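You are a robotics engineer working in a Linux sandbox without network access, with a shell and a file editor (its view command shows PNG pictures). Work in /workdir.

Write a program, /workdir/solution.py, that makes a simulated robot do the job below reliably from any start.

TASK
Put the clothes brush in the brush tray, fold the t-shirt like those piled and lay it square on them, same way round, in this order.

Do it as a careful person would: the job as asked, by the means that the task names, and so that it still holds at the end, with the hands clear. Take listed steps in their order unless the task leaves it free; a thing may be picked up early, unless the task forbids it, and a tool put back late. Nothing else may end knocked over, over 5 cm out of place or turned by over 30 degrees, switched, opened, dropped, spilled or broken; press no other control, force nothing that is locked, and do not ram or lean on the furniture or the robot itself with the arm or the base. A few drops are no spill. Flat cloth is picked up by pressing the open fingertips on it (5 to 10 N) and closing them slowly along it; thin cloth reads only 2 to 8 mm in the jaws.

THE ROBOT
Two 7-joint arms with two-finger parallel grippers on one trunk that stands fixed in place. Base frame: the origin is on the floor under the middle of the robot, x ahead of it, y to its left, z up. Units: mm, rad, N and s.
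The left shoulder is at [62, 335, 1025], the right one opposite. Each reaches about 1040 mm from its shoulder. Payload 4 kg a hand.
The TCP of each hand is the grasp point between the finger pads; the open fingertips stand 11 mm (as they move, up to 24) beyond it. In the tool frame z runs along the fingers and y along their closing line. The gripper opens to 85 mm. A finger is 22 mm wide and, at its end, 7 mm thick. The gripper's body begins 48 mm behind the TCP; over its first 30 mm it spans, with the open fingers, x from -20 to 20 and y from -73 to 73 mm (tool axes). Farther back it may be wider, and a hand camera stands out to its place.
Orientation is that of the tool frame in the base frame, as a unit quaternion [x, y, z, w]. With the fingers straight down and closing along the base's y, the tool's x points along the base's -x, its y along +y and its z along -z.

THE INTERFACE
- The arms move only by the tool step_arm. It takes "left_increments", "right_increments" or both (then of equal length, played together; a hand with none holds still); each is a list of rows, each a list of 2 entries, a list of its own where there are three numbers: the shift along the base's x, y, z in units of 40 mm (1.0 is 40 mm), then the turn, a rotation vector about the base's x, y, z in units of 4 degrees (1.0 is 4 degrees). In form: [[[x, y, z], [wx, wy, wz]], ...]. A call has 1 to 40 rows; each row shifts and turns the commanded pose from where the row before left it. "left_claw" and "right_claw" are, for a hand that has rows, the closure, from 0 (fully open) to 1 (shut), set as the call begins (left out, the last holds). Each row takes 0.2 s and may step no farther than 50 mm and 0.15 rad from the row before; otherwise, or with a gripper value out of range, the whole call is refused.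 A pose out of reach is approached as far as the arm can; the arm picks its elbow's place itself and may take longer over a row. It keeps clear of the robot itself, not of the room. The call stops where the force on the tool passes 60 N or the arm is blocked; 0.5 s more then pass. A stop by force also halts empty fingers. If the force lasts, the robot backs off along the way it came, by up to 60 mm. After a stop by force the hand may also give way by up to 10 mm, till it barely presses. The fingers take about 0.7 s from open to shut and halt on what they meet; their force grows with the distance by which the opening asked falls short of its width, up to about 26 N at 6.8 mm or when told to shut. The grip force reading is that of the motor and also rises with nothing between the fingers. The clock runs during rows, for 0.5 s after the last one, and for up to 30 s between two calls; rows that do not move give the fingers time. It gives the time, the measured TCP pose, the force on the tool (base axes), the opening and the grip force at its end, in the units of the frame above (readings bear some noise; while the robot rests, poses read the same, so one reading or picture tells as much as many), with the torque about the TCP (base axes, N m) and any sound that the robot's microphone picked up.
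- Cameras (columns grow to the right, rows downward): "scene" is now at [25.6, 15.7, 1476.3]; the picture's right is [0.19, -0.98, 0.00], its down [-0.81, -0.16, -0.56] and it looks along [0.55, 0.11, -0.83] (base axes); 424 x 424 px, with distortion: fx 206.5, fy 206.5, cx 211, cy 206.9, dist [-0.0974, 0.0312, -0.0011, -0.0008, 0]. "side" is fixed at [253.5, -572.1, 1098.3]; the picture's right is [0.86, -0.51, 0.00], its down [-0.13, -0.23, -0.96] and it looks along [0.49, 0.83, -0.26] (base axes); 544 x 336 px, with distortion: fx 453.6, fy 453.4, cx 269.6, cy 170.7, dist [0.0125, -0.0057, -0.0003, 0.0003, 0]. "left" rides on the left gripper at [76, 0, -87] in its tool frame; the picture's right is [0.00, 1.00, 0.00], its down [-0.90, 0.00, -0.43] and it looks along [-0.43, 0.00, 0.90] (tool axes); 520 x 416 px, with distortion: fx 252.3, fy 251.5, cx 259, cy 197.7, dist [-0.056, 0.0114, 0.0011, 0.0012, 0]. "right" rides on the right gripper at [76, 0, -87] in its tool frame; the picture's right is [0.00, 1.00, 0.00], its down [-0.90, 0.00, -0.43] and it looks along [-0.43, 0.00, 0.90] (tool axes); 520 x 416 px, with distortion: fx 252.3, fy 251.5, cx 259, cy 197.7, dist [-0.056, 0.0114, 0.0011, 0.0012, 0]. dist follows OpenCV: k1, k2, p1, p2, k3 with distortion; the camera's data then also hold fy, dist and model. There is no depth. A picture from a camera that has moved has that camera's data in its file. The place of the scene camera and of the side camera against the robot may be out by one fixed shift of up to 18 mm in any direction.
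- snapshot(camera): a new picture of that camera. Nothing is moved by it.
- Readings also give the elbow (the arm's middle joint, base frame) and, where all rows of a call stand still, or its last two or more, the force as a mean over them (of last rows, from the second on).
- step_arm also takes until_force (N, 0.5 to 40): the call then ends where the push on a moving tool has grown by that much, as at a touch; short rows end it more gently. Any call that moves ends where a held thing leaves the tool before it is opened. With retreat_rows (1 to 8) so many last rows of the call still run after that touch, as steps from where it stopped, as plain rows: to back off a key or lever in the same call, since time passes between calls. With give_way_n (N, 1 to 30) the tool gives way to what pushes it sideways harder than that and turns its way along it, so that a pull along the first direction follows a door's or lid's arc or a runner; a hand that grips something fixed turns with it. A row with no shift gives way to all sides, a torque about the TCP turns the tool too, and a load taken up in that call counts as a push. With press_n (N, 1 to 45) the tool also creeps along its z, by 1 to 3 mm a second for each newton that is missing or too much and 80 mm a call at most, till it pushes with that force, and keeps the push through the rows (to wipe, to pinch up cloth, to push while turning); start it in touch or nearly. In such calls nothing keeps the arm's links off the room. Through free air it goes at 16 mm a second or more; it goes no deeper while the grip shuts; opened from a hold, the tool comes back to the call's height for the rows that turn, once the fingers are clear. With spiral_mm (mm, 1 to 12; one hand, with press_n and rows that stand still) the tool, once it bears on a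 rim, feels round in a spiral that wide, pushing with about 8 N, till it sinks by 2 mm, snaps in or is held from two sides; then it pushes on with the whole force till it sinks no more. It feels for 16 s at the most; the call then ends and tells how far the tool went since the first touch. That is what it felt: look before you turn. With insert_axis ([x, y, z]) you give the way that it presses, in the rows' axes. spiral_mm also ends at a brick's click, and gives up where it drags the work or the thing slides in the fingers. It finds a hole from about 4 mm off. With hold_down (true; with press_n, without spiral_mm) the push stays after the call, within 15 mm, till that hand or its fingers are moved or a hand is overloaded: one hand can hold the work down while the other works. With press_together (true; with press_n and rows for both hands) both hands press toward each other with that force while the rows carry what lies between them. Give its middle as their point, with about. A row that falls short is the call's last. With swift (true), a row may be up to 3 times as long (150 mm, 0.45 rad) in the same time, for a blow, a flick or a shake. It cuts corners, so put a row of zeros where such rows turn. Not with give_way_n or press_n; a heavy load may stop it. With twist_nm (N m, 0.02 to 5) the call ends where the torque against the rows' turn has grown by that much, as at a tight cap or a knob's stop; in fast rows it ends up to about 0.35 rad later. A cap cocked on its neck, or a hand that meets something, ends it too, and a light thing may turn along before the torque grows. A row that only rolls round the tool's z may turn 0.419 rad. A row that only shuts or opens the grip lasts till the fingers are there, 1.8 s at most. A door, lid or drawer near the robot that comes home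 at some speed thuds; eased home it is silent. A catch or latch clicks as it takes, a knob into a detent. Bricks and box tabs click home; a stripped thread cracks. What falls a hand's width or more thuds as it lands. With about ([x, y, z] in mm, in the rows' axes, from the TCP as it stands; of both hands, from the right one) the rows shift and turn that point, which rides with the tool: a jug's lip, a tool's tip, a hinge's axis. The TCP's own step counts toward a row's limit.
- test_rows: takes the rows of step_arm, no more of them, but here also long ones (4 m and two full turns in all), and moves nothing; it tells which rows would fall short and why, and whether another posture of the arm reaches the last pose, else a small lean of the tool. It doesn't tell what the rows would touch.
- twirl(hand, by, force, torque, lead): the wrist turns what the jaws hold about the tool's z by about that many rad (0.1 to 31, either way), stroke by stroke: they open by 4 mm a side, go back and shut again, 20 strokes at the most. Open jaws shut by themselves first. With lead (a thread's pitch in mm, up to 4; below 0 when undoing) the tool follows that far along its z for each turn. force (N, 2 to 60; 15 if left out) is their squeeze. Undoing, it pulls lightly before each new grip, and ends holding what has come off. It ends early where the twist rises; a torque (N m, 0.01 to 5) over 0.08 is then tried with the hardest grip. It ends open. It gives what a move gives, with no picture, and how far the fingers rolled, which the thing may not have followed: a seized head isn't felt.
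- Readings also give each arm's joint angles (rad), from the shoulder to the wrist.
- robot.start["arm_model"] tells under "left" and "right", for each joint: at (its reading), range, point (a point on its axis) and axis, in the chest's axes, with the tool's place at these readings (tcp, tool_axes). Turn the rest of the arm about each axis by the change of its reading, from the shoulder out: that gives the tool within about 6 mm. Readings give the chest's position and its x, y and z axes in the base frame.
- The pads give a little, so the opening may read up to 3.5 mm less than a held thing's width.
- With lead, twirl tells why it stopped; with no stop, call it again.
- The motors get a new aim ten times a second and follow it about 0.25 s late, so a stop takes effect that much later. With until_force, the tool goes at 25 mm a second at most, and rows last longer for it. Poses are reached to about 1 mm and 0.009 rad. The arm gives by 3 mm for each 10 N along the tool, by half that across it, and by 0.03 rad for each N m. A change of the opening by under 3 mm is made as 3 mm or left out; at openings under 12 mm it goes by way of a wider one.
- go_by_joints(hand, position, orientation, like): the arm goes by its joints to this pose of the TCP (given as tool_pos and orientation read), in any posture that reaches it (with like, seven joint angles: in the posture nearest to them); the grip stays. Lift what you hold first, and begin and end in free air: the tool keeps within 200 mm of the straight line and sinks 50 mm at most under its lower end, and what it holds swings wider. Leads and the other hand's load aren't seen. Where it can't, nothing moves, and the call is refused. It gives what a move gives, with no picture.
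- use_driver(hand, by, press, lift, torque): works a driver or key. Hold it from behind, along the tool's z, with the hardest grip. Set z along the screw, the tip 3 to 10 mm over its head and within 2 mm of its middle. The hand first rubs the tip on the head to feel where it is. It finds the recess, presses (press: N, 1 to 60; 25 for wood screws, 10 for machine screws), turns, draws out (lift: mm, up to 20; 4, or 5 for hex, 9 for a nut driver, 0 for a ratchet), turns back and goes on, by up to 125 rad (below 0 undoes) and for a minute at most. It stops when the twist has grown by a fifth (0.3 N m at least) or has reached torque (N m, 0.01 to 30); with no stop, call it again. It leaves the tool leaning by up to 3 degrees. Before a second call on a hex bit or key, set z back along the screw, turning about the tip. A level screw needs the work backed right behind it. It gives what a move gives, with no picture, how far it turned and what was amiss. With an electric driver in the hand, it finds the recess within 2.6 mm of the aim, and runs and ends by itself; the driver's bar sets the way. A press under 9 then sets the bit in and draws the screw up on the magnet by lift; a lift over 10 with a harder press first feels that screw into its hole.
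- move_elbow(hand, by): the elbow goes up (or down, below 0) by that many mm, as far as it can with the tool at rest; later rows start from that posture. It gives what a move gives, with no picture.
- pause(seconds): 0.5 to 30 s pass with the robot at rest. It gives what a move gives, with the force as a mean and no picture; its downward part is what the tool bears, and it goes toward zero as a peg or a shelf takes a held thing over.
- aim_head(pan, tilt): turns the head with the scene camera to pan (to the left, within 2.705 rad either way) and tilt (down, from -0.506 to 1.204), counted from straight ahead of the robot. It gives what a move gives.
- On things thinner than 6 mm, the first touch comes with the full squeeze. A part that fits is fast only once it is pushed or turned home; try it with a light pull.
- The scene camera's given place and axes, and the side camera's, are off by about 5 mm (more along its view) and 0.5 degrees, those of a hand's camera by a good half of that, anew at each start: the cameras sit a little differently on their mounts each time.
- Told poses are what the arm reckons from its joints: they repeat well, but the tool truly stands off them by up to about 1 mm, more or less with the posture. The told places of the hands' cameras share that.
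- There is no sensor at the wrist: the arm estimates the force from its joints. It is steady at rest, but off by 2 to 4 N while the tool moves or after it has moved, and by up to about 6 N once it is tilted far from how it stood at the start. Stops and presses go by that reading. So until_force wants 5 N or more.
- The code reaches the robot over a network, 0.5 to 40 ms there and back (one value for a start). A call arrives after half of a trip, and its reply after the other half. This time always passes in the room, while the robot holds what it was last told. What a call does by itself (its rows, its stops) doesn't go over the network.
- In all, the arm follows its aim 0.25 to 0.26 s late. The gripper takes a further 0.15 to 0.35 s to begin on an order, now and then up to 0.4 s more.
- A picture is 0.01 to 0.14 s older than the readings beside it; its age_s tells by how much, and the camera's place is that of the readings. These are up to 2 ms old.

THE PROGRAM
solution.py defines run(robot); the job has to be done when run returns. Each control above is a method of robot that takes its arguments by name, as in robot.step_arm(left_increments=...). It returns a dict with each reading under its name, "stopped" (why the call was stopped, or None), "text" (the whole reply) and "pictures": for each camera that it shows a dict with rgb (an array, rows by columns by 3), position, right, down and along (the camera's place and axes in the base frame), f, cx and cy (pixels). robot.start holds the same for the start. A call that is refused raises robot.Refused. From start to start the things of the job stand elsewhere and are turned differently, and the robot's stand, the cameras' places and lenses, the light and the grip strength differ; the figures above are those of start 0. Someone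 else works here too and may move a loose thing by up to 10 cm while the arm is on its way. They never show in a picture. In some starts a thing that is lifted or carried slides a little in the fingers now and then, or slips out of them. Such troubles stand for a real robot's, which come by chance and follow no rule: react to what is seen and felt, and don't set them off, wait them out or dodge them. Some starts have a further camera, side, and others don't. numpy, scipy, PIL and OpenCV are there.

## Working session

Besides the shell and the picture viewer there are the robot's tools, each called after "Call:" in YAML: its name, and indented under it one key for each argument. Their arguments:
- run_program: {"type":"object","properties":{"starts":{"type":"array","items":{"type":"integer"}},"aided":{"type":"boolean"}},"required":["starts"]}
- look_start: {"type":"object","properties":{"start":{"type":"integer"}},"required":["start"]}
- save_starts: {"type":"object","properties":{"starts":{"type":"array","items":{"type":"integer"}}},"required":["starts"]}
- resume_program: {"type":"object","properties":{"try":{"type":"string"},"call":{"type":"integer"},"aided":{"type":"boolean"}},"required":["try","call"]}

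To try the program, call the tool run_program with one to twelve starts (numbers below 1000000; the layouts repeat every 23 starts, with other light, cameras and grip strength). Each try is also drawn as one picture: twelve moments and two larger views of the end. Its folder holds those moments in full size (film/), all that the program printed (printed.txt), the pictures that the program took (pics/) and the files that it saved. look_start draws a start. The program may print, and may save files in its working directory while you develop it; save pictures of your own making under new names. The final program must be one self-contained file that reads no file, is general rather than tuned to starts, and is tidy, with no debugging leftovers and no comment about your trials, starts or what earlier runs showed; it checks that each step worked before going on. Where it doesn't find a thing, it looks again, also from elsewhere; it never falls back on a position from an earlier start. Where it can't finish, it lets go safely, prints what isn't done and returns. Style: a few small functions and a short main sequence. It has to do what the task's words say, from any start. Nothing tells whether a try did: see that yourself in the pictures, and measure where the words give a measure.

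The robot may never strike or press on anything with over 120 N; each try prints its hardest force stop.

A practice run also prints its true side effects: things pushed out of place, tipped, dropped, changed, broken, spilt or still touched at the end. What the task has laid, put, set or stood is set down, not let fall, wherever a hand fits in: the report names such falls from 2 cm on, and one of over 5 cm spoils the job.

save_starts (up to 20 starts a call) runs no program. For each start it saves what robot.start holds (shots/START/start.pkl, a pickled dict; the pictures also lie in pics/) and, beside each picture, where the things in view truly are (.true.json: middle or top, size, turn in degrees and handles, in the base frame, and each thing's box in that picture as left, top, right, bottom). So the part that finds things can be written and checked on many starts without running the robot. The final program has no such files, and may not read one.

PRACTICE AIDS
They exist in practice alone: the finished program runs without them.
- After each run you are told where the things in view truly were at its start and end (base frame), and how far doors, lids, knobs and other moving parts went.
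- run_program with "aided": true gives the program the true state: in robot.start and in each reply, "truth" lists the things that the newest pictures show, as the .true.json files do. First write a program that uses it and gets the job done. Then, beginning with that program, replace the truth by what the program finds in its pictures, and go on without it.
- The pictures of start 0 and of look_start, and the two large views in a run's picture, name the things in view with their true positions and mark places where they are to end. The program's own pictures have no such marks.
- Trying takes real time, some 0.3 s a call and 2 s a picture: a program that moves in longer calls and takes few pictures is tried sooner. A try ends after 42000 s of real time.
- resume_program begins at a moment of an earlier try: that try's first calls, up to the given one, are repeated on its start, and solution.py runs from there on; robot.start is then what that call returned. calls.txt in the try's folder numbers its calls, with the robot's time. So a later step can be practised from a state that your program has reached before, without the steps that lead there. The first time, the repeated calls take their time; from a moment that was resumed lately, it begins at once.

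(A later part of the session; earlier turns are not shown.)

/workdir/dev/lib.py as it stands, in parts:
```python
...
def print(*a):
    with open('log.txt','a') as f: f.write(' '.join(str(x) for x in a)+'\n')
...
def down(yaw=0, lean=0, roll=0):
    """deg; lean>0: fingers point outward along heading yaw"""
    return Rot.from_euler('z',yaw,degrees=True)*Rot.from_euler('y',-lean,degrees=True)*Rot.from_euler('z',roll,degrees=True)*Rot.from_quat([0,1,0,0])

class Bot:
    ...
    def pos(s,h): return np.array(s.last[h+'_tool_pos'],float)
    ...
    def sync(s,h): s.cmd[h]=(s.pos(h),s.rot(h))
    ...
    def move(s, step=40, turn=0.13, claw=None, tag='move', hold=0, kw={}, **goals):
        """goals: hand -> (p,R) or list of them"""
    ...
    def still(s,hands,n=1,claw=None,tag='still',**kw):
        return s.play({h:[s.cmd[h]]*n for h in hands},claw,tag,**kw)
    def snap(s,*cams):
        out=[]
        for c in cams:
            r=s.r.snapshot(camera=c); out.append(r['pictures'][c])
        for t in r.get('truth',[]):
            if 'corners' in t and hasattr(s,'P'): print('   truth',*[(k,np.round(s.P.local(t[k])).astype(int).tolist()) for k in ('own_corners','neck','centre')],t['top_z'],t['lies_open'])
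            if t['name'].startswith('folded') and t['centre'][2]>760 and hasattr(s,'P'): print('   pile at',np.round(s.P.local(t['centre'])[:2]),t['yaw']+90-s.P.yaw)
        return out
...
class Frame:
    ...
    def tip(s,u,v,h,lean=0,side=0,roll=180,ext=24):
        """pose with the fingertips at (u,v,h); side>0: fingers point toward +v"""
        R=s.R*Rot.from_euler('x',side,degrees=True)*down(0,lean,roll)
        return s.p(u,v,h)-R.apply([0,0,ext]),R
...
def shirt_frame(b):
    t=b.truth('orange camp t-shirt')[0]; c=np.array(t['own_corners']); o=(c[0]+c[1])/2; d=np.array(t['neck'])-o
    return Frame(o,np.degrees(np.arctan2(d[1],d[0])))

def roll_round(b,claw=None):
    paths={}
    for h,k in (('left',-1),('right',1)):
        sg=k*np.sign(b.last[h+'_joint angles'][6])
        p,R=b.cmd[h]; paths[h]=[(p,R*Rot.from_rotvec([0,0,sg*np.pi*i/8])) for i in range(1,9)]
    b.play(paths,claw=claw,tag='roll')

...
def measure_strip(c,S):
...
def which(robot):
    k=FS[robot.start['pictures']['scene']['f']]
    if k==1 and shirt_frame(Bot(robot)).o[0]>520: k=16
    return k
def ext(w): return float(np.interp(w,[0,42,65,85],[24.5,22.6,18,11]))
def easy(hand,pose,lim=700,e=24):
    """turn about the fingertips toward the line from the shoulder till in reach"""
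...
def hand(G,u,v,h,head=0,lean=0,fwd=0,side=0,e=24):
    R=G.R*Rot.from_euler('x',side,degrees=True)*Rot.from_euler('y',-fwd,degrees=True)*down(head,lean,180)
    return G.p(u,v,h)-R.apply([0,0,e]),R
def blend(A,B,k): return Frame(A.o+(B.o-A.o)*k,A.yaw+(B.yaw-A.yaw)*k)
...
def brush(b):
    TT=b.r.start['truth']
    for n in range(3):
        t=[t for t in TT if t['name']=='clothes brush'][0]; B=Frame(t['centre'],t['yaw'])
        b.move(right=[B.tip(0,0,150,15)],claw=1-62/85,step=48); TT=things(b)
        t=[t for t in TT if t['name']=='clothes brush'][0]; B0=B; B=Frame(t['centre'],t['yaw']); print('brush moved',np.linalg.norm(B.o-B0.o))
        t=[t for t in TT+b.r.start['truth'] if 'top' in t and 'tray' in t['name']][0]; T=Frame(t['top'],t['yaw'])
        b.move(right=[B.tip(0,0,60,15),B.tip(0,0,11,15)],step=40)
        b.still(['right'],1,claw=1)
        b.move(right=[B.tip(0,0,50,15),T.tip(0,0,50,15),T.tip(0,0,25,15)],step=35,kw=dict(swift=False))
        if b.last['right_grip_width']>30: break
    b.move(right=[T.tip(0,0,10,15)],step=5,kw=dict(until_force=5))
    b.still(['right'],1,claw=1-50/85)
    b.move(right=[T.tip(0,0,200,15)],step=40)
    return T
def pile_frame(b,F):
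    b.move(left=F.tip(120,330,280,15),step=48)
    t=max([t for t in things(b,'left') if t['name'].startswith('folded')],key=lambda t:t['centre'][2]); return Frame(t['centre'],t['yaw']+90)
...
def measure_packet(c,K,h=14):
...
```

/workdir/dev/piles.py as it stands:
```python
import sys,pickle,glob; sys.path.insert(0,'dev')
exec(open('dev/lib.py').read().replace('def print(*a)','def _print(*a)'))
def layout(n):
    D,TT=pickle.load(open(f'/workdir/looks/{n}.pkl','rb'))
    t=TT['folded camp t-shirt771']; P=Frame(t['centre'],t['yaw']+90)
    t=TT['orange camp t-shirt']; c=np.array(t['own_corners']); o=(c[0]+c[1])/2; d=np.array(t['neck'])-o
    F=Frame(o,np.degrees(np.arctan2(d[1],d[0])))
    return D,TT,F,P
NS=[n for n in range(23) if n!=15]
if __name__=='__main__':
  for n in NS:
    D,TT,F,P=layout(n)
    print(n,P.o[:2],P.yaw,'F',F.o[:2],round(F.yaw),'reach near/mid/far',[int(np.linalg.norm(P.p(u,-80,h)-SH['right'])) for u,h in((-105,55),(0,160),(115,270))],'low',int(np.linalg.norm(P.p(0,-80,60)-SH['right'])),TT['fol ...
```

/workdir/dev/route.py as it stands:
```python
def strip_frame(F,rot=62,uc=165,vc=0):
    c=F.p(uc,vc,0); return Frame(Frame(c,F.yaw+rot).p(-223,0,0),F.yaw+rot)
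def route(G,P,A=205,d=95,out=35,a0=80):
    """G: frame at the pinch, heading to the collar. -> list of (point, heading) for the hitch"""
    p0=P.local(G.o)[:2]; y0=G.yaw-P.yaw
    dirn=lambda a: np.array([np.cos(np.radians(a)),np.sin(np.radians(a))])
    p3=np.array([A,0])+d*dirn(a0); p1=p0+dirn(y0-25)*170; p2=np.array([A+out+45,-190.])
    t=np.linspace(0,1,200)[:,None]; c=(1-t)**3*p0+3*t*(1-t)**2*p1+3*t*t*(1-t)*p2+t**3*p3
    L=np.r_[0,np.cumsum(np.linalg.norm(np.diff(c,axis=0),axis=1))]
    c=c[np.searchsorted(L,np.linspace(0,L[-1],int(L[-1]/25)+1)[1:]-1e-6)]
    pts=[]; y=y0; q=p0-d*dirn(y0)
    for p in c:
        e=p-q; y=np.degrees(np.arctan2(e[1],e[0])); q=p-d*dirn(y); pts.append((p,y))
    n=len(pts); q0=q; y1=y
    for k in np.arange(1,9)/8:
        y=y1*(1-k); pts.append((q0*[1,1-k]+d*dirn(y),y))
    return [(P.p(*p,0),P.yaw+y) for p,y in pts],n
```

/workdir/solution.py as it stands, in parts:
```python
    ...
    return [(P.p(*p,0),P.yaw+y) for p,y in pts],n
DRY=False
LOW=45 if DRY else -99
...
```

View /workdir/pics/s.png

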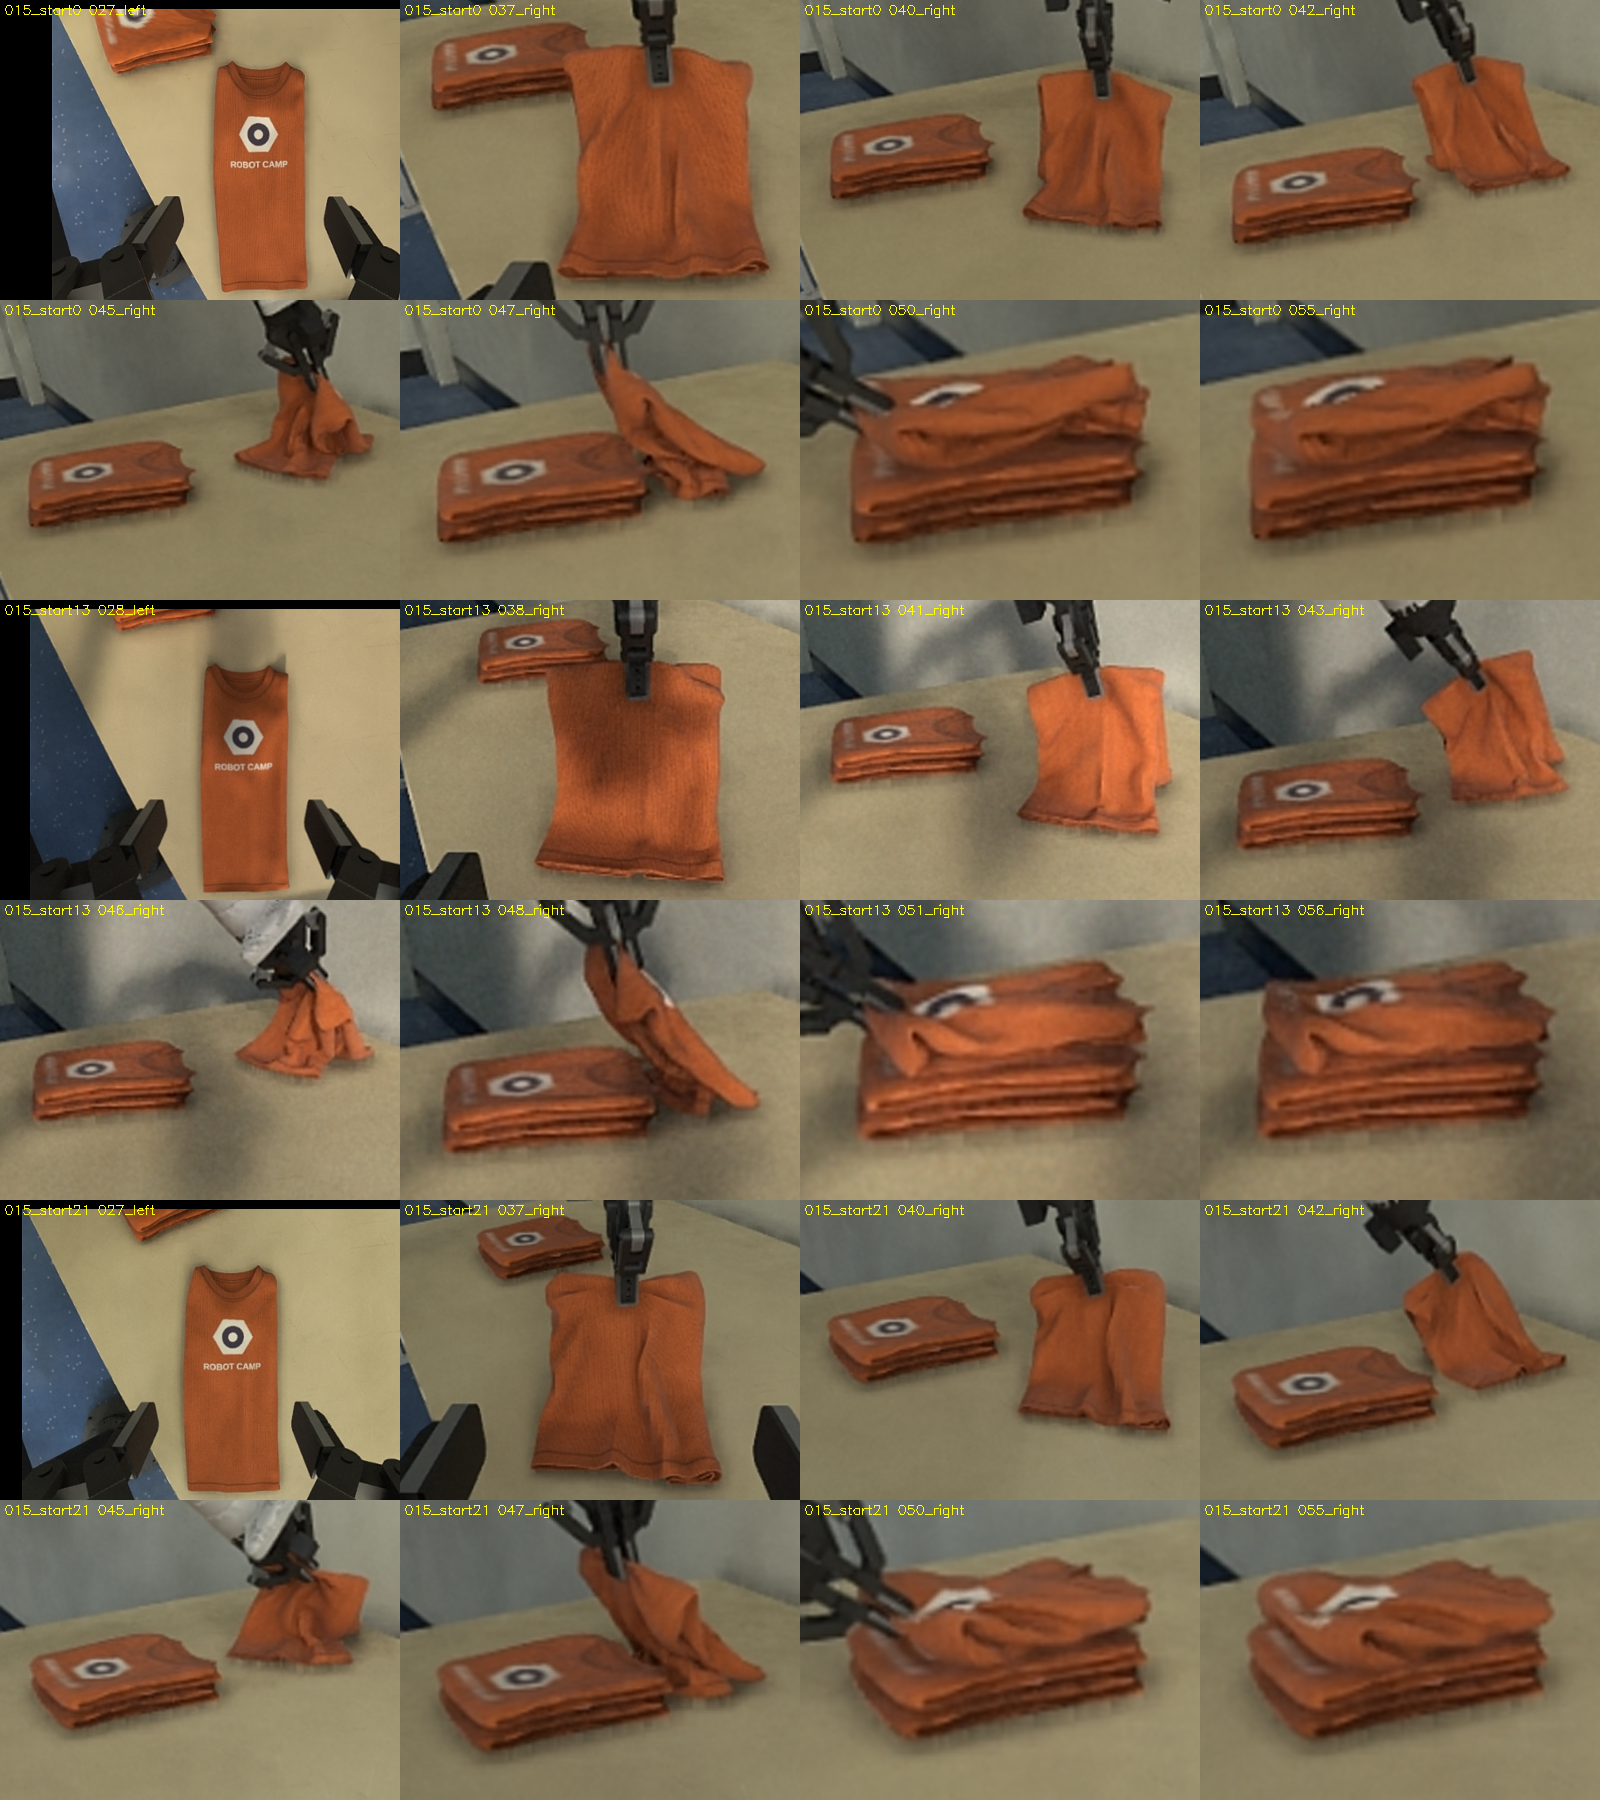

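```bash
cd /workdir; cat > dev/e8.py <<'EOF'
DRY=True
LOW=45 if DRY else -99
def sides(b,F,S,C,lay,W=42,UL=388,UR=35,LR=42):
    def pose(G,v,h,st=3,sd=0,dv=0,dh=0):
        h=max(h,LOW)
        return easy('left',hand(G,UL+st,v+dv,h+dh+3,lean=44,side=sd),715),easy('right',hand(G,UR,v,h+2.5,lean=LR,side=sd),715)
    def path(pts,**k):
        P=[pose(*p) for p in pts]
        return b.move(left=[p[0] for p in P],right=[p[1] for p in P],**k)
    path([(F,-C,150,0),(F,-C,40,0)],step=48,claw=1-W/85)
    path([(F,-C,5,0)],step=20)
    if not DRY: b.still(['left','right'],2,claw=1,press_n=7,tag='shut')
    path([(F,-C,60,0)],step=30); b.sync('left'); b.sync('right')
    path([(blend(F,S,k),-C+40*k,60+295*k,3,-24*k) for k in np.arange(1,9)/8],step=48)
    path([(S,-45,335,3,-22)]+[(S,v,h,3,sd,dv,dh) for v,h,sd,dv,dh in lay],step=28)
    b.still(['left','right'],1,claw=0.7)
    v=lay[-1][0]
    path([(S,v-27,20,3,-5),(S,v-42,120,3,-20)],step=30)
    b.move(left=S.tip(223,0,260,25),right=(np.array([560,-90,960.]),down(65,80,180)),step=48,claw=0)
LAYS={2:[(85,205,0,-16,16),(75,135,10,-10,0),(10,62,0,0,0),(-80,12,0,0,0)]}
def at(p,yaw,h,tilt=0): return easy('left',Frame(p,yaw-90).tip(0,0,max(h,LOW),0,tilt),712)
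def pinch(b,G,W=85,h=8):
    b.move(left=[at(G.o,G.yaw,100),at(G.o,G.yaw,35)],step=48,claw=1-W/85)
    if not DRY:
        p,R=at(G.o,G.yaw,h); b.move(left=(p+R.apply([0,0,24-ext(W)]),R),step=15)
        for c in (64,42):
            if c<W-5: b.still(['left'],1,claw=1-c/85,press_n=7)
        b.still(['left'],2,claw=1,press_n=7,tag='shut2')
    b.move(left=at(G.o,G.yaw,50),step=25); b.sync('left')
def release(b,P,z):
    p,R=b.cmd['left']; up=R.apply([0,1,0]); up*=np.sign(up[2])
    b.move(left=(p+up*20,R),step=6,claw=0.35,hold=2)
    b.move(left=[at(P.p(-125,0,0),P.yaw,75+z,40),at(P.p(-100,0,0),P.yaw,180+z,20),easy('left',P.tip(-42,0,280,25))],step=35)
    b.still(['left'],1,claw=0)
    return b.snap('right','left')[1]
def climb(b,P,pts):
    b.move(left=[at(P.p(u,0,0),P.yaw,h) for u,h in pts],step=22,tag='flip'); b.snap('right')
    b.move(left=[at(P.p(20,0,0),P.yaw,(pts[-1][1]+65)/2,35),at(P.p(-72,0,0),P.yaw,60,50)],step=22,tag='lay')
    release(b,P,40)
def free(b,G,P,on):
    b.move(left=at(G.o,G.yaw,250),step=25); b.snap('right')
    E=Frame(P.p(100 if on else 200,0,0),P.yaw)
    b.move(left=[at(blend(G,E,k).o,blend(G,E,k).yaw,250) for k in np.arange(1,9)/8],step=22,turn=0.07,hold=4); b.snap('right')
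    climb(b,P,[(95,215),(65,170),(45,140)] if on else [(200,180),(170,140),(130,125),(90,120)])
def semi(b,G,P,H,d):
    b.move(left=at(G.o,G.yaw,H),step=25); b.snap('right')
    pts,k=route(G,P,d=d,A=215)
    b.move(left=[at(p,y,H) for p,y in pts[:k]],step=28,tag='drag'); b.snap('right')
    b.move(left=[at(p,y,H) for p,y in pts[k:]],step=28,tag='swing'); b.snap('right')
    climb(b,P,[(230,H),(180,H-10),(135,130),(90,120)])
def pivot(b,G,P,r):
    H=125; b.move(left=at(G.o,G.yaw,H),step=25)
    a0=72; A=255; C=Frame(P.p(A,0,0),P.yaw+a0); E=Frame(C.p(130,0,0),C.yaw)
    mid=Frame(C.p(-120,0,0),C.yaw); M=Frame((G.o+mid.o)/2,np.degrees(np.arctan2(*(mid.o-G.o)[1::-1])))
    b.move(left=[at(M.o,M.yaw,H),at(mid.o,C.yaw,H),at(E.o,C.yaw,H+20)],step=28,tag='drag'); b.snap('right')
    b.move(left=[at(C.p(u,0,0),C.yaw,h,t) for u,h,t in ((60,150,0),(0,130,0),(-70,95,25),(-r,55,45))],step=22,tag='back'); b.snap('right')
    b.move(left=[at(Frame(C.o,P.yaw+a).p(-r,0,0),P.yaw+a,55+20*(1-a/a0),45) for a in np.linspace(a0,0,9)[1:]],step=20,tag='pivot'); b.snap('right')
    b.move(left=[at(P.p(20,0,0),P.yaw,80,45),at(P.p(-72,0,0),P.yaw,60,50)],step=22,tag='lay')
    release(b,P,40)
def packet(b,G,P,mode):
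    b.move(left=at(G.o,G.yaw,150),step=25)
    K=Frame(G.p(-110,0,0),G.yaw)
    b.move(left=[at(K.p(u,0,0),K.yaw,h,t) for u,h,t in ((70,145,0),(30,110,15),(-20,65,35),(-72,22,50))],step=22,tag='half')
    c=release(b,K,0)
    if not DRY: K,w=measure_packet(c,K)
    b.move(left=[at(K.o,K.yaw,100),at(K.o,K.yaw,25)],step=48)
    if not DRY: b.still(['left'],1,press_n=6,tag='press')
    h=b.pos('left')[2]-740-24
    E=Frame(P.p(262,0,0),P.yaw); M=Frame(P.p(275,-215,0),(K.yaw+P.yaw)/2)
    pts=[blend(K,M,k) for k in np.arange(1,5)/4]+[blend(M,E,k) for k in np.arange(1,5)/4]
    b.move(left=[(lambda q:(q[0],q[1]))(at(Q.o,Q.yaw,h)) for Q in pts],step=22,turn=0.07,tag='slide',kw={} if DRY else dict(press_n=6)); b.snap('right')
    b.move(left=[at(E.o,E.yaw,100),easy('left',E.tip(-42,0,280,25))],step=40)
    c=b.snap('left')[0]
    if not DRY: E,w=measure_packet(c,E)
    if mode==0:
        pinch(b,Frame(E.p(-114+22,0,0),E.yaw),W=64,h=14)
        b.move(left=at(P.p(150,0,0),P.yaw,80,20),step=22); b.snap('right')
        b.move(left=[at(P.p(20,0,0),P.yaw,85,40),at(P.p(-85,0,0),P.yaw,60,50)],step=22,tag='lay')
        release(b,P,40)
    else:
        pinch(b,Frame(E.p(-114+25,0,0),E.yaw+90),W=42,h=14)
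        b.move(left=[at(P.p(150,0,0),P.yaw+90,75),at(P.p(20,0,0),P.yaw+90,80),at(P.p(-90,0,0),P.yaw+90,62)],step=22,tag='lay'); b.snap('right')
        b.still(['left'],2,claw=0.5)
        b.move(left=[at(P.p(-90,0,0),P.yaw+90,150),P.tip(-42,0,280,25)],step=35,claw=0); b.snap('right','left')
def run(robot):
    b=Bot(robot); F=shirt_frame(b); S=strip_frame(F); n=which(robot)
    V={0:(free,0),3:(free,1),18:(free,0),6:(semi,165,50),13:(semi,145,65),10:(semi,165,50),22:(pivot,150),8:(pivot,150),21:(pivot,150),
       14:(packet,0),19:(packet,1),11:(packet,0)}[n]; print('variant',n,V[0].__name__,V[1:])
    roll_round(b); P=b.P=pile_frame(b,F); print('pile',P.o,P.yaw); brush(b); sides(b,F,S,92,LAYS[2])
    print('S',S.o,S.yaw)
    if not DRY: S=measure_strip(b.snap('left')[0],S)
    G=Frame(S.p(221,0,0),S.yaw)
    pinch(b,G)
    V[0](b,G,P,*V[1:])
EOF
sed -i 's/b.move(right=\[B.tip(0,0,150,15)\]/b.move(right=[easy("right",B.tip(0,0,150,15))]/; s/b.move(right=\[B.tip(0,0,60,15),B.tip(0,0,11,15)\],step=40)/L=next(l for l in range(15,50) if stretch("right",B.tip(0,0,60,l))<700); b.move(right=[B.tip(0,0,60,L),B.tip(0,0,11,L)],step=40)/; s/right=\[B.tip(0,0,50,15),T.tip(0,0,50,15),T.tip(0,0,25,15)\]/right=[B.tip(0,0,50,L),T.tip(0,0,50,L),T.tip(0,0,25,L)]/; s/right=\[T.tip(0,0,10,15)\]/right=[T.tip(0,0,10,L)]/' dev/lib.py
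python3 - <<'EOF'
import sys; sys.path.insert(0,'dev')
from piles import *
for n in NS:
    D,TT,F,P=layout(n)
    br=TT['clothes brush']; tr=TT['brush tray']
    print(n,'shirt',F.o[:2].round(),round(F.yaw),'pile',P.o[:2].round(),round(P.yaw),'brush',np.round(br['centre'][:2]),round(br['yaw']),'tray',np.round(tr['top'][:2]),round(tr['yaw']))
EOF
cat dev/lib.py dev/route.py dev/e8.py > solution.py
```

```text
Traceback (most recent call last):
  File "<stdin>", line 6, in <module>
KeyError: 'top'
```

Call:
run_program:
  starts: [0,3,18,6,13,10,22,8,21,14,19,11]
  aided: true

```text
start 0: the program ran to its end; ended at 61 s after 33 calls; force stops 0; side effects: none; picture: runs/016_start0/film.png
truly, at the start (base frame, mm): clothes brush middle [692.0, 77.0, 754.0], turned 13.0 degrees; brush tray top [717.0, -78.0, 744.0], turned 9.0 degrees; orange camp t-shirt middle [704.0, 292.0, 742.0], its own corners (two of the hem, then the upper outer ends) [[441.0, 403.0, 742.0], [515.0, 78.0, 742.0], [872.0, 71.0, 743.0], [760.0, 563.0, 743.0]], the middle of its top edge [901.0, 337.0, 742.0], 100% lying open; folded camp t-shirt middle [538.0, 631.0, 771.0], turned -90.0 degrees; folded camp t-shirt middle [537.0, 620.0, 750.0], turned -92.0 degrees; brush tray middle [717.0, -78.0, 754.0], turned 9.0 degrees
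truly, at the end (base frame, mm): clothes brush middle [717.0, -77.0, 758.0], turned 9.0 degrees; brush tray top [717.0, -78.0, 744.0], turned 9.0 degrees; orange camp t-shirt middle [704.0, 292.0, 742.0], its own corners (two of the hem, then the upper outer ends) [[441.0, 403.0, 742.0], [515.0, 78.0, 742.0], [872.0, 71.0, 743.0], [760.0, 563.0, 743.0]], the middle of its top edge [901.0, 337.0, 742.0], 100% lying open; brush tray middle [717.0, -78.0, 754.0], turned 9.0 degrees; folded camp t-shirt middle [523.0, 630.0, 771.0], turned -90.0 degrees; folded camp t-shirt middle [523.0, 619.0, 750.0], turned -92.0 degrees

start 3: the program ran to its end; ended at 66 s after 33 calls; force stops 0; side effects: none; picture: runs/016_start3/film.png
truly, at the start (base frame, mm): clothes brush middle [636.0, -42.0, 754.0], turned 30.0 degrees; brush tray top [724.0, -218.0, 744.0], turned 23.0 degrees; orange camp t-shirt middle [757.0, 196.0, 742.0], its own corners (two of the hem, then the upper outer ends) [[501.0, 323.0, 742.0], [554.0, -5.0, 742.0], [910.0, -35.0, 743.0], [830.0, 463.0, 743.0]], the middle of its top edge [957.0, 228.0, 742.0], 100% lying open; brush tray middle [724.0, -218.0, 754.0], turned 23.0 degrees
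truly, at the end (base frame, mm): clothes brush middle [725.0, -218.0, 758.0], turned 23.0 degrees; brush tray top [724.0, -218.0, 744.0], turned 23.0 degrees; orange camp t-shirt middle [757.0, 196.0, 742.0], its own corners (two of the hem, then the upper outer ends) [[501.0, 323.0, 742.0], [554.0, -5.0, 742.0], [910.0, -35.0, 743.0], [830.0, 463.0, 743.0]], the middle of its top edge [957.0, 228.0, 742.0], 100% lying open; folded camp t-shirt middle [646.0, 597.0, 771.0], turned -63.0 degrees; folded camp t-shirt middle [647.0, 592.0, 750.0], turned -66.0 degrees; brush tray middle [724.0, -218.0, 754.0], turned 23.0 degrees

start 18: the program ran to its end; ended at 67 s after 33 calls; force stops 0; side effects: none; picture: runs/016_start18/film.png
truly, at the start (base frame, mm): clothes brush middle [625.0, -28.0, 754.0], turned -8.0 degrees; brush tray top [631.0, -175.0, 744.0], turned 39.0 degrees; orange camp t-shirt middle [767.0, 203.0, 742.0], its own corners (two of the hem, then the upper outer ends) [[536.0, 369.0, 742.0], [535.0, 36.0, 742.0], [882.0, -50.0, 743.0], [882.0, 455.0, 743.0]], the middle of its top edge [970.0, 203.0, 742.0], 100% lying open; brush tray middle [631.0, -175.0, 754.0], turned 39.0 degrees
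truly, at the end (base frame, mm): clothes brush middle [631.0, -174.0, 758.0], turned 39.0 degrees; brush tray top [631.0, -175.0, 744.0], turned 39.0 degrees; orange camp t-shirt middle [767.0, 203.0, 742.0], its own corners (two of the hem, then the upper outer ends) [[536.0, 369.0, 742.0], [535.0, 36.0, 742.0], [882.0, -50.0, 743.0], [882.0, 455.0, 743.0]], the middle of its top edge [970.0, 203.0, 742.0], 100% lying open; brush tray middle [631.0, -175.0, 754.0], turned 39.0 degrees; folded camp t-shirt middle [677.0, 620.0, 771.0], turned -111.0 degrees; folded camp t-shirt middle [672.0, 617.0, 750.0], turned -114.0 degrees

start 6: the program ran to its end; ended at 65 s after 35 calls; force stops 0; side effects: none; picture: runs/016_start6/film.png
truly, at the start (base frame, mm): clothes brush middle [628.0, -39.0, 754.0], turned 22.0 degrees; brush tray top [683.0, -145.0, 744.0], turned 5.0 degrees; orange camp t-shirt middle [735.0, 231.0, 742.0], its own corners (two of the hem, then the upper outer ends) [[471.0, 339.0, 742.0], [548.0, 15.0, 742.0], [905.0, 12.0, 743.0], [788.0, 503.0, 743.0]], the middle of its top edge [932.0, 278.0, 742.0], 100% lying open; folded camp t-shirt middle [555.0, 557.0, 771.0], turned -63.0 degrees; folded camp t-shirt middle [557.0, 555.0, 750.0], turned -66.0 degrees; brush tray middle [683.0, -145.0, 754.0], turned 5.0 degrees
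truly, at the end (base frame, mm): clothes brush middle [684.0, -146.0, 758.0], turned 5.0 degrees; brush tray top [683.0, -145.0, 744.0], turned 5.0 degrees; orange camp t-shirt middle [735.0, 231.0, 742.0], its own corners (two of the hem, then the upper outer ends) [[471.0, 339.0, 742.0], [548.0, 15.0, 742.0], [905.0, 12.0, 743.0], [788.0, 503.0, 743.0]], the middle of its top edge [932.0, 278.0, 742.0], 100% lying open; brush tray middle [683.0, -145.0, 754.0], turned 5.0 degrees; folded camp t-shirt middle [555.0, 557.0, 771.0], turned -63.0 degrees; folded camp t-shirt middle [557.0, 555.0, 750.0], turned -66.0 degrees

start 13: the program ran to its end; ended at 67 s after 35 calls; force stops 0; side effects: none; picture: runs/016_start13/film.png
truly, at the start (base frame, mm): clothes brush middle [623.0, 0.0, 754.0], turned 11.0 degrees; brush tray top [634.0, -180.0, 744.0], turned -13.0 degrees; orange camp t-shirt middle [735.0, 208.0, 742.0], its own corners (two of the hem, then the upper outer ends) [[488.0, 351.0, 742.0], [521.0, 20.0, 742.0], [874.0, -32.0, 743.0], [825.0, 470.0, 743.0]], the middle of its top edge [937.0, 228.0, 742.0], 100% lying open; brush tray middle [634.0, -180.0, 754.0], turned -13.0 degrees
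truly, at the end (base frame, mm): clothes brush middle [634.0, -180.0, 758.0], turned -13.0 degrees; brush tray top [634.0, -180.0, 744.0], turned -13.0 degrees; orange camp t-shirt middle [735.0, 208.0, 742.0], its own corners (two of the hem, then the upper outer ends) [[488.0, 351.0, 742.0], [521.0, 20.0, 742.0], [874.0, -32.0, 743.0], [825.0, 470.0, 743.0]], the middle of its top edge [937.0, 228.0, 742.0], 100% lying open; brush tray middle [634.0, -180.0, 754.0], turned -13.0 degrees; folded camp t-shirt middle [677.0, 630.0, 771.0], turned -98.0 degrees; folded camp t-shirt middle [675.0, 620.0, 750.0], turned -101.0 degrees

start 10: the program ran to its end; ended at 68 s after 35 calls; force stops 0; side effects: none; picture: runs/016_start10/film.png
truly, at the start (base frame, mm): clothes brush middle [693.0, 130.0, 754.0], turned -8.0 degrees; brush tray top [665.0, -57.0, 744.0], turned 47.0 degrees; orange camp t-shirt middle [731.0, 349.0, 742.0], its own corners (two of the hem, then the upper outer ends) [[475.0, 475.0, 742.0], [531.0, 147.0, 742.0], [887.0, 120.0, 743.0], [802.0, 617.0, 743.0]], the middle of its top edge [931.0, 383.0, 742.0], 100% lying open; brush tray middle [665.0, -57.0, 754.0], turned 47.0 degrees
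truly, at the end (base frame, mm): clothes brush middle [666.0, -56.0, 758.0], turned 47.0 degrees; brush tray top [665.0, -57.0, 744.0], turned 47.0 degrees; orange camp t-shirt middle [731.0, 349.0, 742.0], its own corners (two of the hem, then the upper outer ends) [[475.0, 475.0, 742.0], [531.0, 147.0, 742.0], [887.0, 120.0, 743.0], [802.0, 617.0, 743.0]], the middle of its top edge [931.0, 383.0, 742.0], 100% lying open; brush tray middle [665.0, -57.0, 754.0], turned 47.0 degrees; folded camp t-shirt middle [557.0, 694.0, 771.0], turned -83.0 degrees; folded camp t-shirt middle [556.0, 683.0, 750.0], turned -85.0 degrees

start 22: the program ran to its end; ended at 69 s after 34 calls; force stops 0; side effects: none; picture: runs/016_start22/film.png
truly, at the start (base frame, mm): clothes brush middle [677.0, 38.0, 754.0], turned -9.0 degrees; brush tray top [673.0, -84.0, 744.0], turned 17.0 degrees; orange camp t-shirt middle [719.0, 303.0, 742.0], its own corners (two of the hem, then the upper outer ends) [[454.0, 411.0, 742.0], [532.0, 87.0, 742.0], [889.0, 84.0, 743.0], [771.0, 575.0, 743.0]], the middle of its top edge [916.0, 350.0, 742.0], 100% lying open; brush tray middle [673.0, -84.0, 754.0], turned 17.0 degrees
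truly, at the end (base frame, mm): clothes brush middle [674.0, -85.0, 758.0], turned 17.0 degrees; brush tray top [673.0, -84.0, 744.0], turned 17.0 degrees; orange camp t-shirt middle [719.0, 303.0, 742.0], its own corners (two of the hem, then the upper outer ends) [[454.0, 411.0, 742.0], [532.0, 87.0, 742.0], [889.0, 84.0, 743.0], [771.0, 575.0, 743.0]], the middle of its top edge [916.0, 350.0, 742.0], 100% lying open; brush tray middle [673.0, -84.0, 754.0], turned 17.0 degrees; folded camp t-shirt middle [549.0, 713.0, 771.0], turned -75.0 degrees; folded camp t-shirt middle [558.0, 696.0, 750.0], turned -81.0 degrees

start 8: the program ran to its end; ended at 68 s after 34 calls; force stops 0; side effects: none; picture: runs/016_start8/film.png
truly, at the start (base frame, mm): clothes brush middle [602.0, -40.0, 754.0], turned 12.0 degrees; brush tray top [659.0, -199.0, 744.0], turned -20.0 degrees; orange camp t-shirt middle [733.0, 205.0, 742.0], its own corners (two of the hem, then the upper outer ends) [[489.0, 352.0, 742.0], [516.0, 20.0, 742.0], [869.0, -37.0, 743.0], [827.0, 466.0, 743.0]], the middle of its top edge [935.0, 222.0, 742.0], 100% lying open; brush tray middle [659.0, -199.0, 754.0], turned -20.0 degrees
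truly, at the end (base frame, mm): clothes brush middle [659.0, -199.0, 758.0], turned -19.0 degrees; orange camp t-shirt middle [733.0, 205.0, 742.0], its own corners (two of the hem, then the upper outer ends) [[489.0, 352.0, 742.0], [516.0, 20.0, 742.0], [869.0, -37.0, 743.0], [827.0, 466.0, 743.0]], the middle of its top edge [935.0, 222.0, 742.0], 100% lying open; brush tray middle [659.0, -199.0, 754.0], turned -20.0 degrees; folded camp t-shirt middle [631.0, 639.0, 771.0], turned -95.0 degrees; folded camp t-shirt middle [635.0, 619.0, 750.0], turned -101.0 degrees

start 21: the program ran to its end; ended at 69 s after 34 calls; force stops 0; side effects: none; picture: runs/016_start21/film.png
truly, at the start (base frame, mm): clothes brush middle [676.0, -89.0, 754.0], turned -1.0 degrees; brush tray top [682.0, -225.0, 744.0], turned -5.0 degrees; orange camp t-shirt middle [746.0, 174.0, 742.0], its own corners (two of the hem, then the upper outer ends) [[490.0, 300.0, 742.0], [544.0, -28.0, 742.0], [900.0, -56.0, 743.0], [817.0, 442.0, 743.0]], the middle of its top edge [945.0, 207.0, 742.0], 100% lying open; brush tray middle [682.0, -225.0, 754.0], turned -5.0 degrees
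truly, at the end (base frame, mm): clothes brush middle [683.0, -225.0, 758.0], turned -5.0 degrees; brush tray top [682.0, -225.0, 744.0], turned -5.0 degrees; orange camp t-shirt middle [746.0, 174.0, 742.0], its own corners (two of the hem, then the upper outer ends) [[490.0, 300.0, 742.0], [544.0, -28.0, 742.0], [900.0, -56.0, 743.0], [817.0, 442.0, 743.0]], the middle of its top edge [945.0, 207.0, 742.0], 100% lying open; folded camp t-shirt middle [672.0, 575.0, 771.0], turned -82.0 degrees; brush tray middle [682.0, -225.0, 754.0], turned -5.0 degrees; folded camp t-shirt middle [674.0, 564.0, 750.0], turned -85.0 degrees

start 14: the program crashed; ended at 49 s after 23 calls; force stops 0; side effects: none; picture: runs/016_start14/film.png
truly, at the start (base frame, mm): clothes brush middle [688.0, -88.0, 754.0], turned 13.0 degrees; brush tray top [720.0, -232.0, 744.0], turned -34.0 degrees; orange camp t-shirt middle [760.0, 140.0, 742.0], its own corners (two of the hem, then the upper outer ends) [[531.0, 310.0, 742.0], [526.0, -23.0, 742.0], [871.0, -114.0, 743.0], [879.0, 391.0, 743.0]], the middle of its top edge [963.0, 137.0, 742.0], 100% lying open; brush tray middle [720.0, -232.0, 754.0], turned -34.0 degrees; folded camp t-shirt middle [658.0, 522.0, 771.0], turned -86.0 degrees; folded camp t-shirt middle [660.0, 517.0, 750.0], turned -88.0 degrees
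truly, at the end (base frame, mm): clothes brush middle [720.0, -232.0, 758.0], turned -34.0 degrees; brush tray top [720.0, -232.0, 744.0], turned -34.0 degrees; orange camp t-shirt middle [760.0, 140.0, 742.0], its own corners (two of the hem, then the upper outer ends) [[531.0, 310.0, 742.0], [526.0, -23.0, 742.0], [871.0, -114.0, 743.0], [879.0, 391.0, 743.0]], the middle of its top edge [963.0, 137.0, 742.0], 100% lying open; brush tray middle [720.0, -232.0, 754.0], turned -34.0 degrees
Traceback (most recent call last):
  File "solution.py", line 280, in run
    V[0](b,G,P,*V[1:])
    ~~~~^^^^^^^^^^^^^^
  File "solution.py", line 249, in packet
    b.move(left=[at(K.p(u,0,0),K.yaw,h,t) for u,h,t in ((70,145,0),(30,110,15),(-20,65,35),(-72,22,50))],step=22,tag='half')
    ~~~~~~^^^^^^^^^^^^^^^^^^^^^^^^^^^^^^^^^^^^^^^^^^^^^^^^^^^^^^^^^^^^^^^^^^^^^^^^^^^^^^^^^^^^^^^^^^^^^^^^^^^^^^^^^^^^^^^^^^
  File "solution.py", line 61, in move
    return s.play(paths,claw,tag,**kw)
           ~~~~~~^^^^^^^^^^^^^^^^^^^^^
  File "solution.py", line 44, in play
    print(s.last['text']); raise RuntimeError('short '+h+' '+tag)
                           ^^^^^^^^^^^^^^^^^^^^^^^^^^^^^^^^^^^^^^
RuntimeError: short left half

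start 19: the program crashed; ended at 48 s after 23 calls; force stops 0; side effects: none; picture: runs/016_start19/film.png
truly, at the start (base frame, mm): clothes brush middle [664.0, -68.0, 754.0], turned 7.0 degrees; brush tray top [720.0, -276.0, 744.0], turned -30.0 degrees; orange camp t-shirt middle [744.0, 150.0, 742.0], its own corners (two of the hem, then the upper outer ends) [[491.0, 281.0, 742.0], [539.0, -48.0, 742.0], [894.0, -84.0, 743.0], [822.0, 416.0, 743.0]], the middle of its top edge [945.0, 179.0, 742.0], 100% lying open; brush tray middle [720.0, -276.0, 754.0], turned -30.0 degrees
truly, at the end (base frame, mm): clothes brush middle [720.0, -277.0, 758.0], turned -30.0 degrees; orange camp t-shirt middle [744.0, 150.0, 742.0], its own corners (two of the hem, then the upper outer ends) [[491.0, 281.0, 742.0], [539.0, -48.0, 742.0], [894.0, -84.0, 743.0], [822.0, 416.0, 743.0]], the middle of its top edge [945.0, 179.0, 742.0], 100% lying open; brush tray middle [720.0, -276.0, 754.0], turned -30.0 degrees
Traceback (most recent call last):
  File "solution.py", line 280, in run
    V[0](b,G,P,*V[1:])
    ~~~~^^^^^^^^^^^^^^
  File "solution.py", line 249, in packet
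    b.move(left=[at(K.p(u,0,0),K.yaw,h,t) for u,h,t in ((70,145,0),(30,110,15),(-20,65,35),(-72,22,50))],step=22,tag='half')
    ~~~~~~^^^^^^^^^^^^^^^^^^^^^^^^^^^^^^^^^^^^^^^^^^^^^^^^^^^^^^^^^^^^^^^^^^^^^^^^^^^^^^^^^^^^^^^^^^^^^^^^^^^^^^^^^^^^^^^^^^
  File "solution.py", line 61, in move
    return s.play(paths,claw,tag,**kw)
           ~~~~~~^^^^^^^^^^^^^^^^^^^^^
  File "solution.py", line 44, in play
    print(s.last['text']); raise RuntimeError('short '+h+' '+tag)
                           ^^^^^^^^^^^^^^^^^^^^^^^^^^^^^^^^^^^^^^
RuntimeError: short left half

start 11: the program crashed; ended at 44 s after 23 calls; force stops 0; side effects: none; picture: runs/016_start11/film.png
truly, at the start (base frame, mm): clothes brush middle [670.0, -102.0, 754.0], turned -3.0 degrees; brush tray top [715.0, -234.0, 744.0], turned -19.0 degrees; orange camp t-shirt middle [751.0, 144.0, 742.0], its own corners (two of the hem, then the upper outer ends) [[501.0, 282.0, 742.0], [540.0, -49.0, 742.0], [895.0, -94.0, 743.0], [835.0, 408.0, 743.0]], the middle of its top edge [952.0, 167.0, 742.0], 100% lying open; brush tray middle [715.0, -234.0, 754.0], turned -19.0 degrees; folded camp t-shirt middle [630.0, 507.0, 771.0], turned -103.0 degrees; folded camp t-shirt middle [626.0, 501.0, 750.0], turned -105.0 degrees
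truly, at the end (base frame, mm): clothes brush middle [716.0, -234.0, 758.0], turned -19.0 degrees; orange camp t-shirt middle [751.0, 144.0, 742.0], its own corners (two of the hem, then the upper outer ends) [[501.0, 282.0, 742.0], [540.0, -49.0, 742.0], [895.0, -94.0, 743.0], [835.0, 408.0, 743.0]], the middle of its top edge [952.0, 167.0, 742.0], 100% lying open; brush tray middle [715.0, -234.0, 754.0], turned -19.0 degrees
Traceback (most recent call last):
  File "solution.py", line 280, in run
    V[0](b,G,P,*V[1:])
    ~~~~^^^^^^^^^^^^^^
  File "solution.py", line 249, in packet
    b.move(left=[at(K.p(u,0,0),K.yaw,h,t) for u,h,t in ((70,145,0),(30,110,15),(-20,65,35),(-72,22,50))],step=22,tag='half')
    ~~~~~~^^^^^^^^^^^^^^^^^^^^^^^^^^^^^^^^^^^^^^^^^^^^^^^^^^^^^^^^^^^^^^^^^^^^^^^^^^^^^^^^^^^^^^^^^^^^^^^^^^^^^^^^^^^^^^^^^^
  File "solution.py", line 61, in move
    return s.play(paths,claw,tag,**kw)
           ~~~~~~^^^^^^^^^^^^^^^^^^^^^
  File "solution.py", line 44, in play
    print(s.last['text']); raise RuntimeError('short '+h+' '+tag)
                           ^^^^^^^^^^^^^^^^^^^^^^^^^^^^^^^^^^^^^^
RuntimeError: short left half
```

```bash
cd /workdir; grep -A3 "^half" runs/016_start14/log.txt | cut -c1-400; python3 - <<'EOF'
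s=open('dev/e8.py').read()
s=s.replace('DRY=True','DRY=False')
a=s.index('    V={0:'); b=s.index('[n]; print')
s=s[:a]+'''    V={14:(free,0),3:(free,1),18:(free,0),6:(semi,165,50),13:(semi,145,65),19:(semi,165,50),11:(pivot,150),8:(pivot,150),21:(pivot,150),
       0:(packet,0),10:(packet,1),22:(packet,0)}'''+s[b:]
s=s.replace("def packet(b,G,P,mode):\n","def packet(b,G,P,mode):\n    b.move(right=(np.array([560,-220,960.]),None))\n")
open('dev/e8.py','w').write(s)
EOF
cat dev/lib.py dev/route.py dev/e8.py > solution.py
```

```text
half t=48.6 wall=71  | l [629.0, 23.1, 834.5] F[1.6, -1.4, -2.6] w84.8 g0.1
time: 48.6
left_tool_pos: [629.0, 23.1, 834.5]
left_orientation: [0.934, -0.24, 0.066, -0.258]
```

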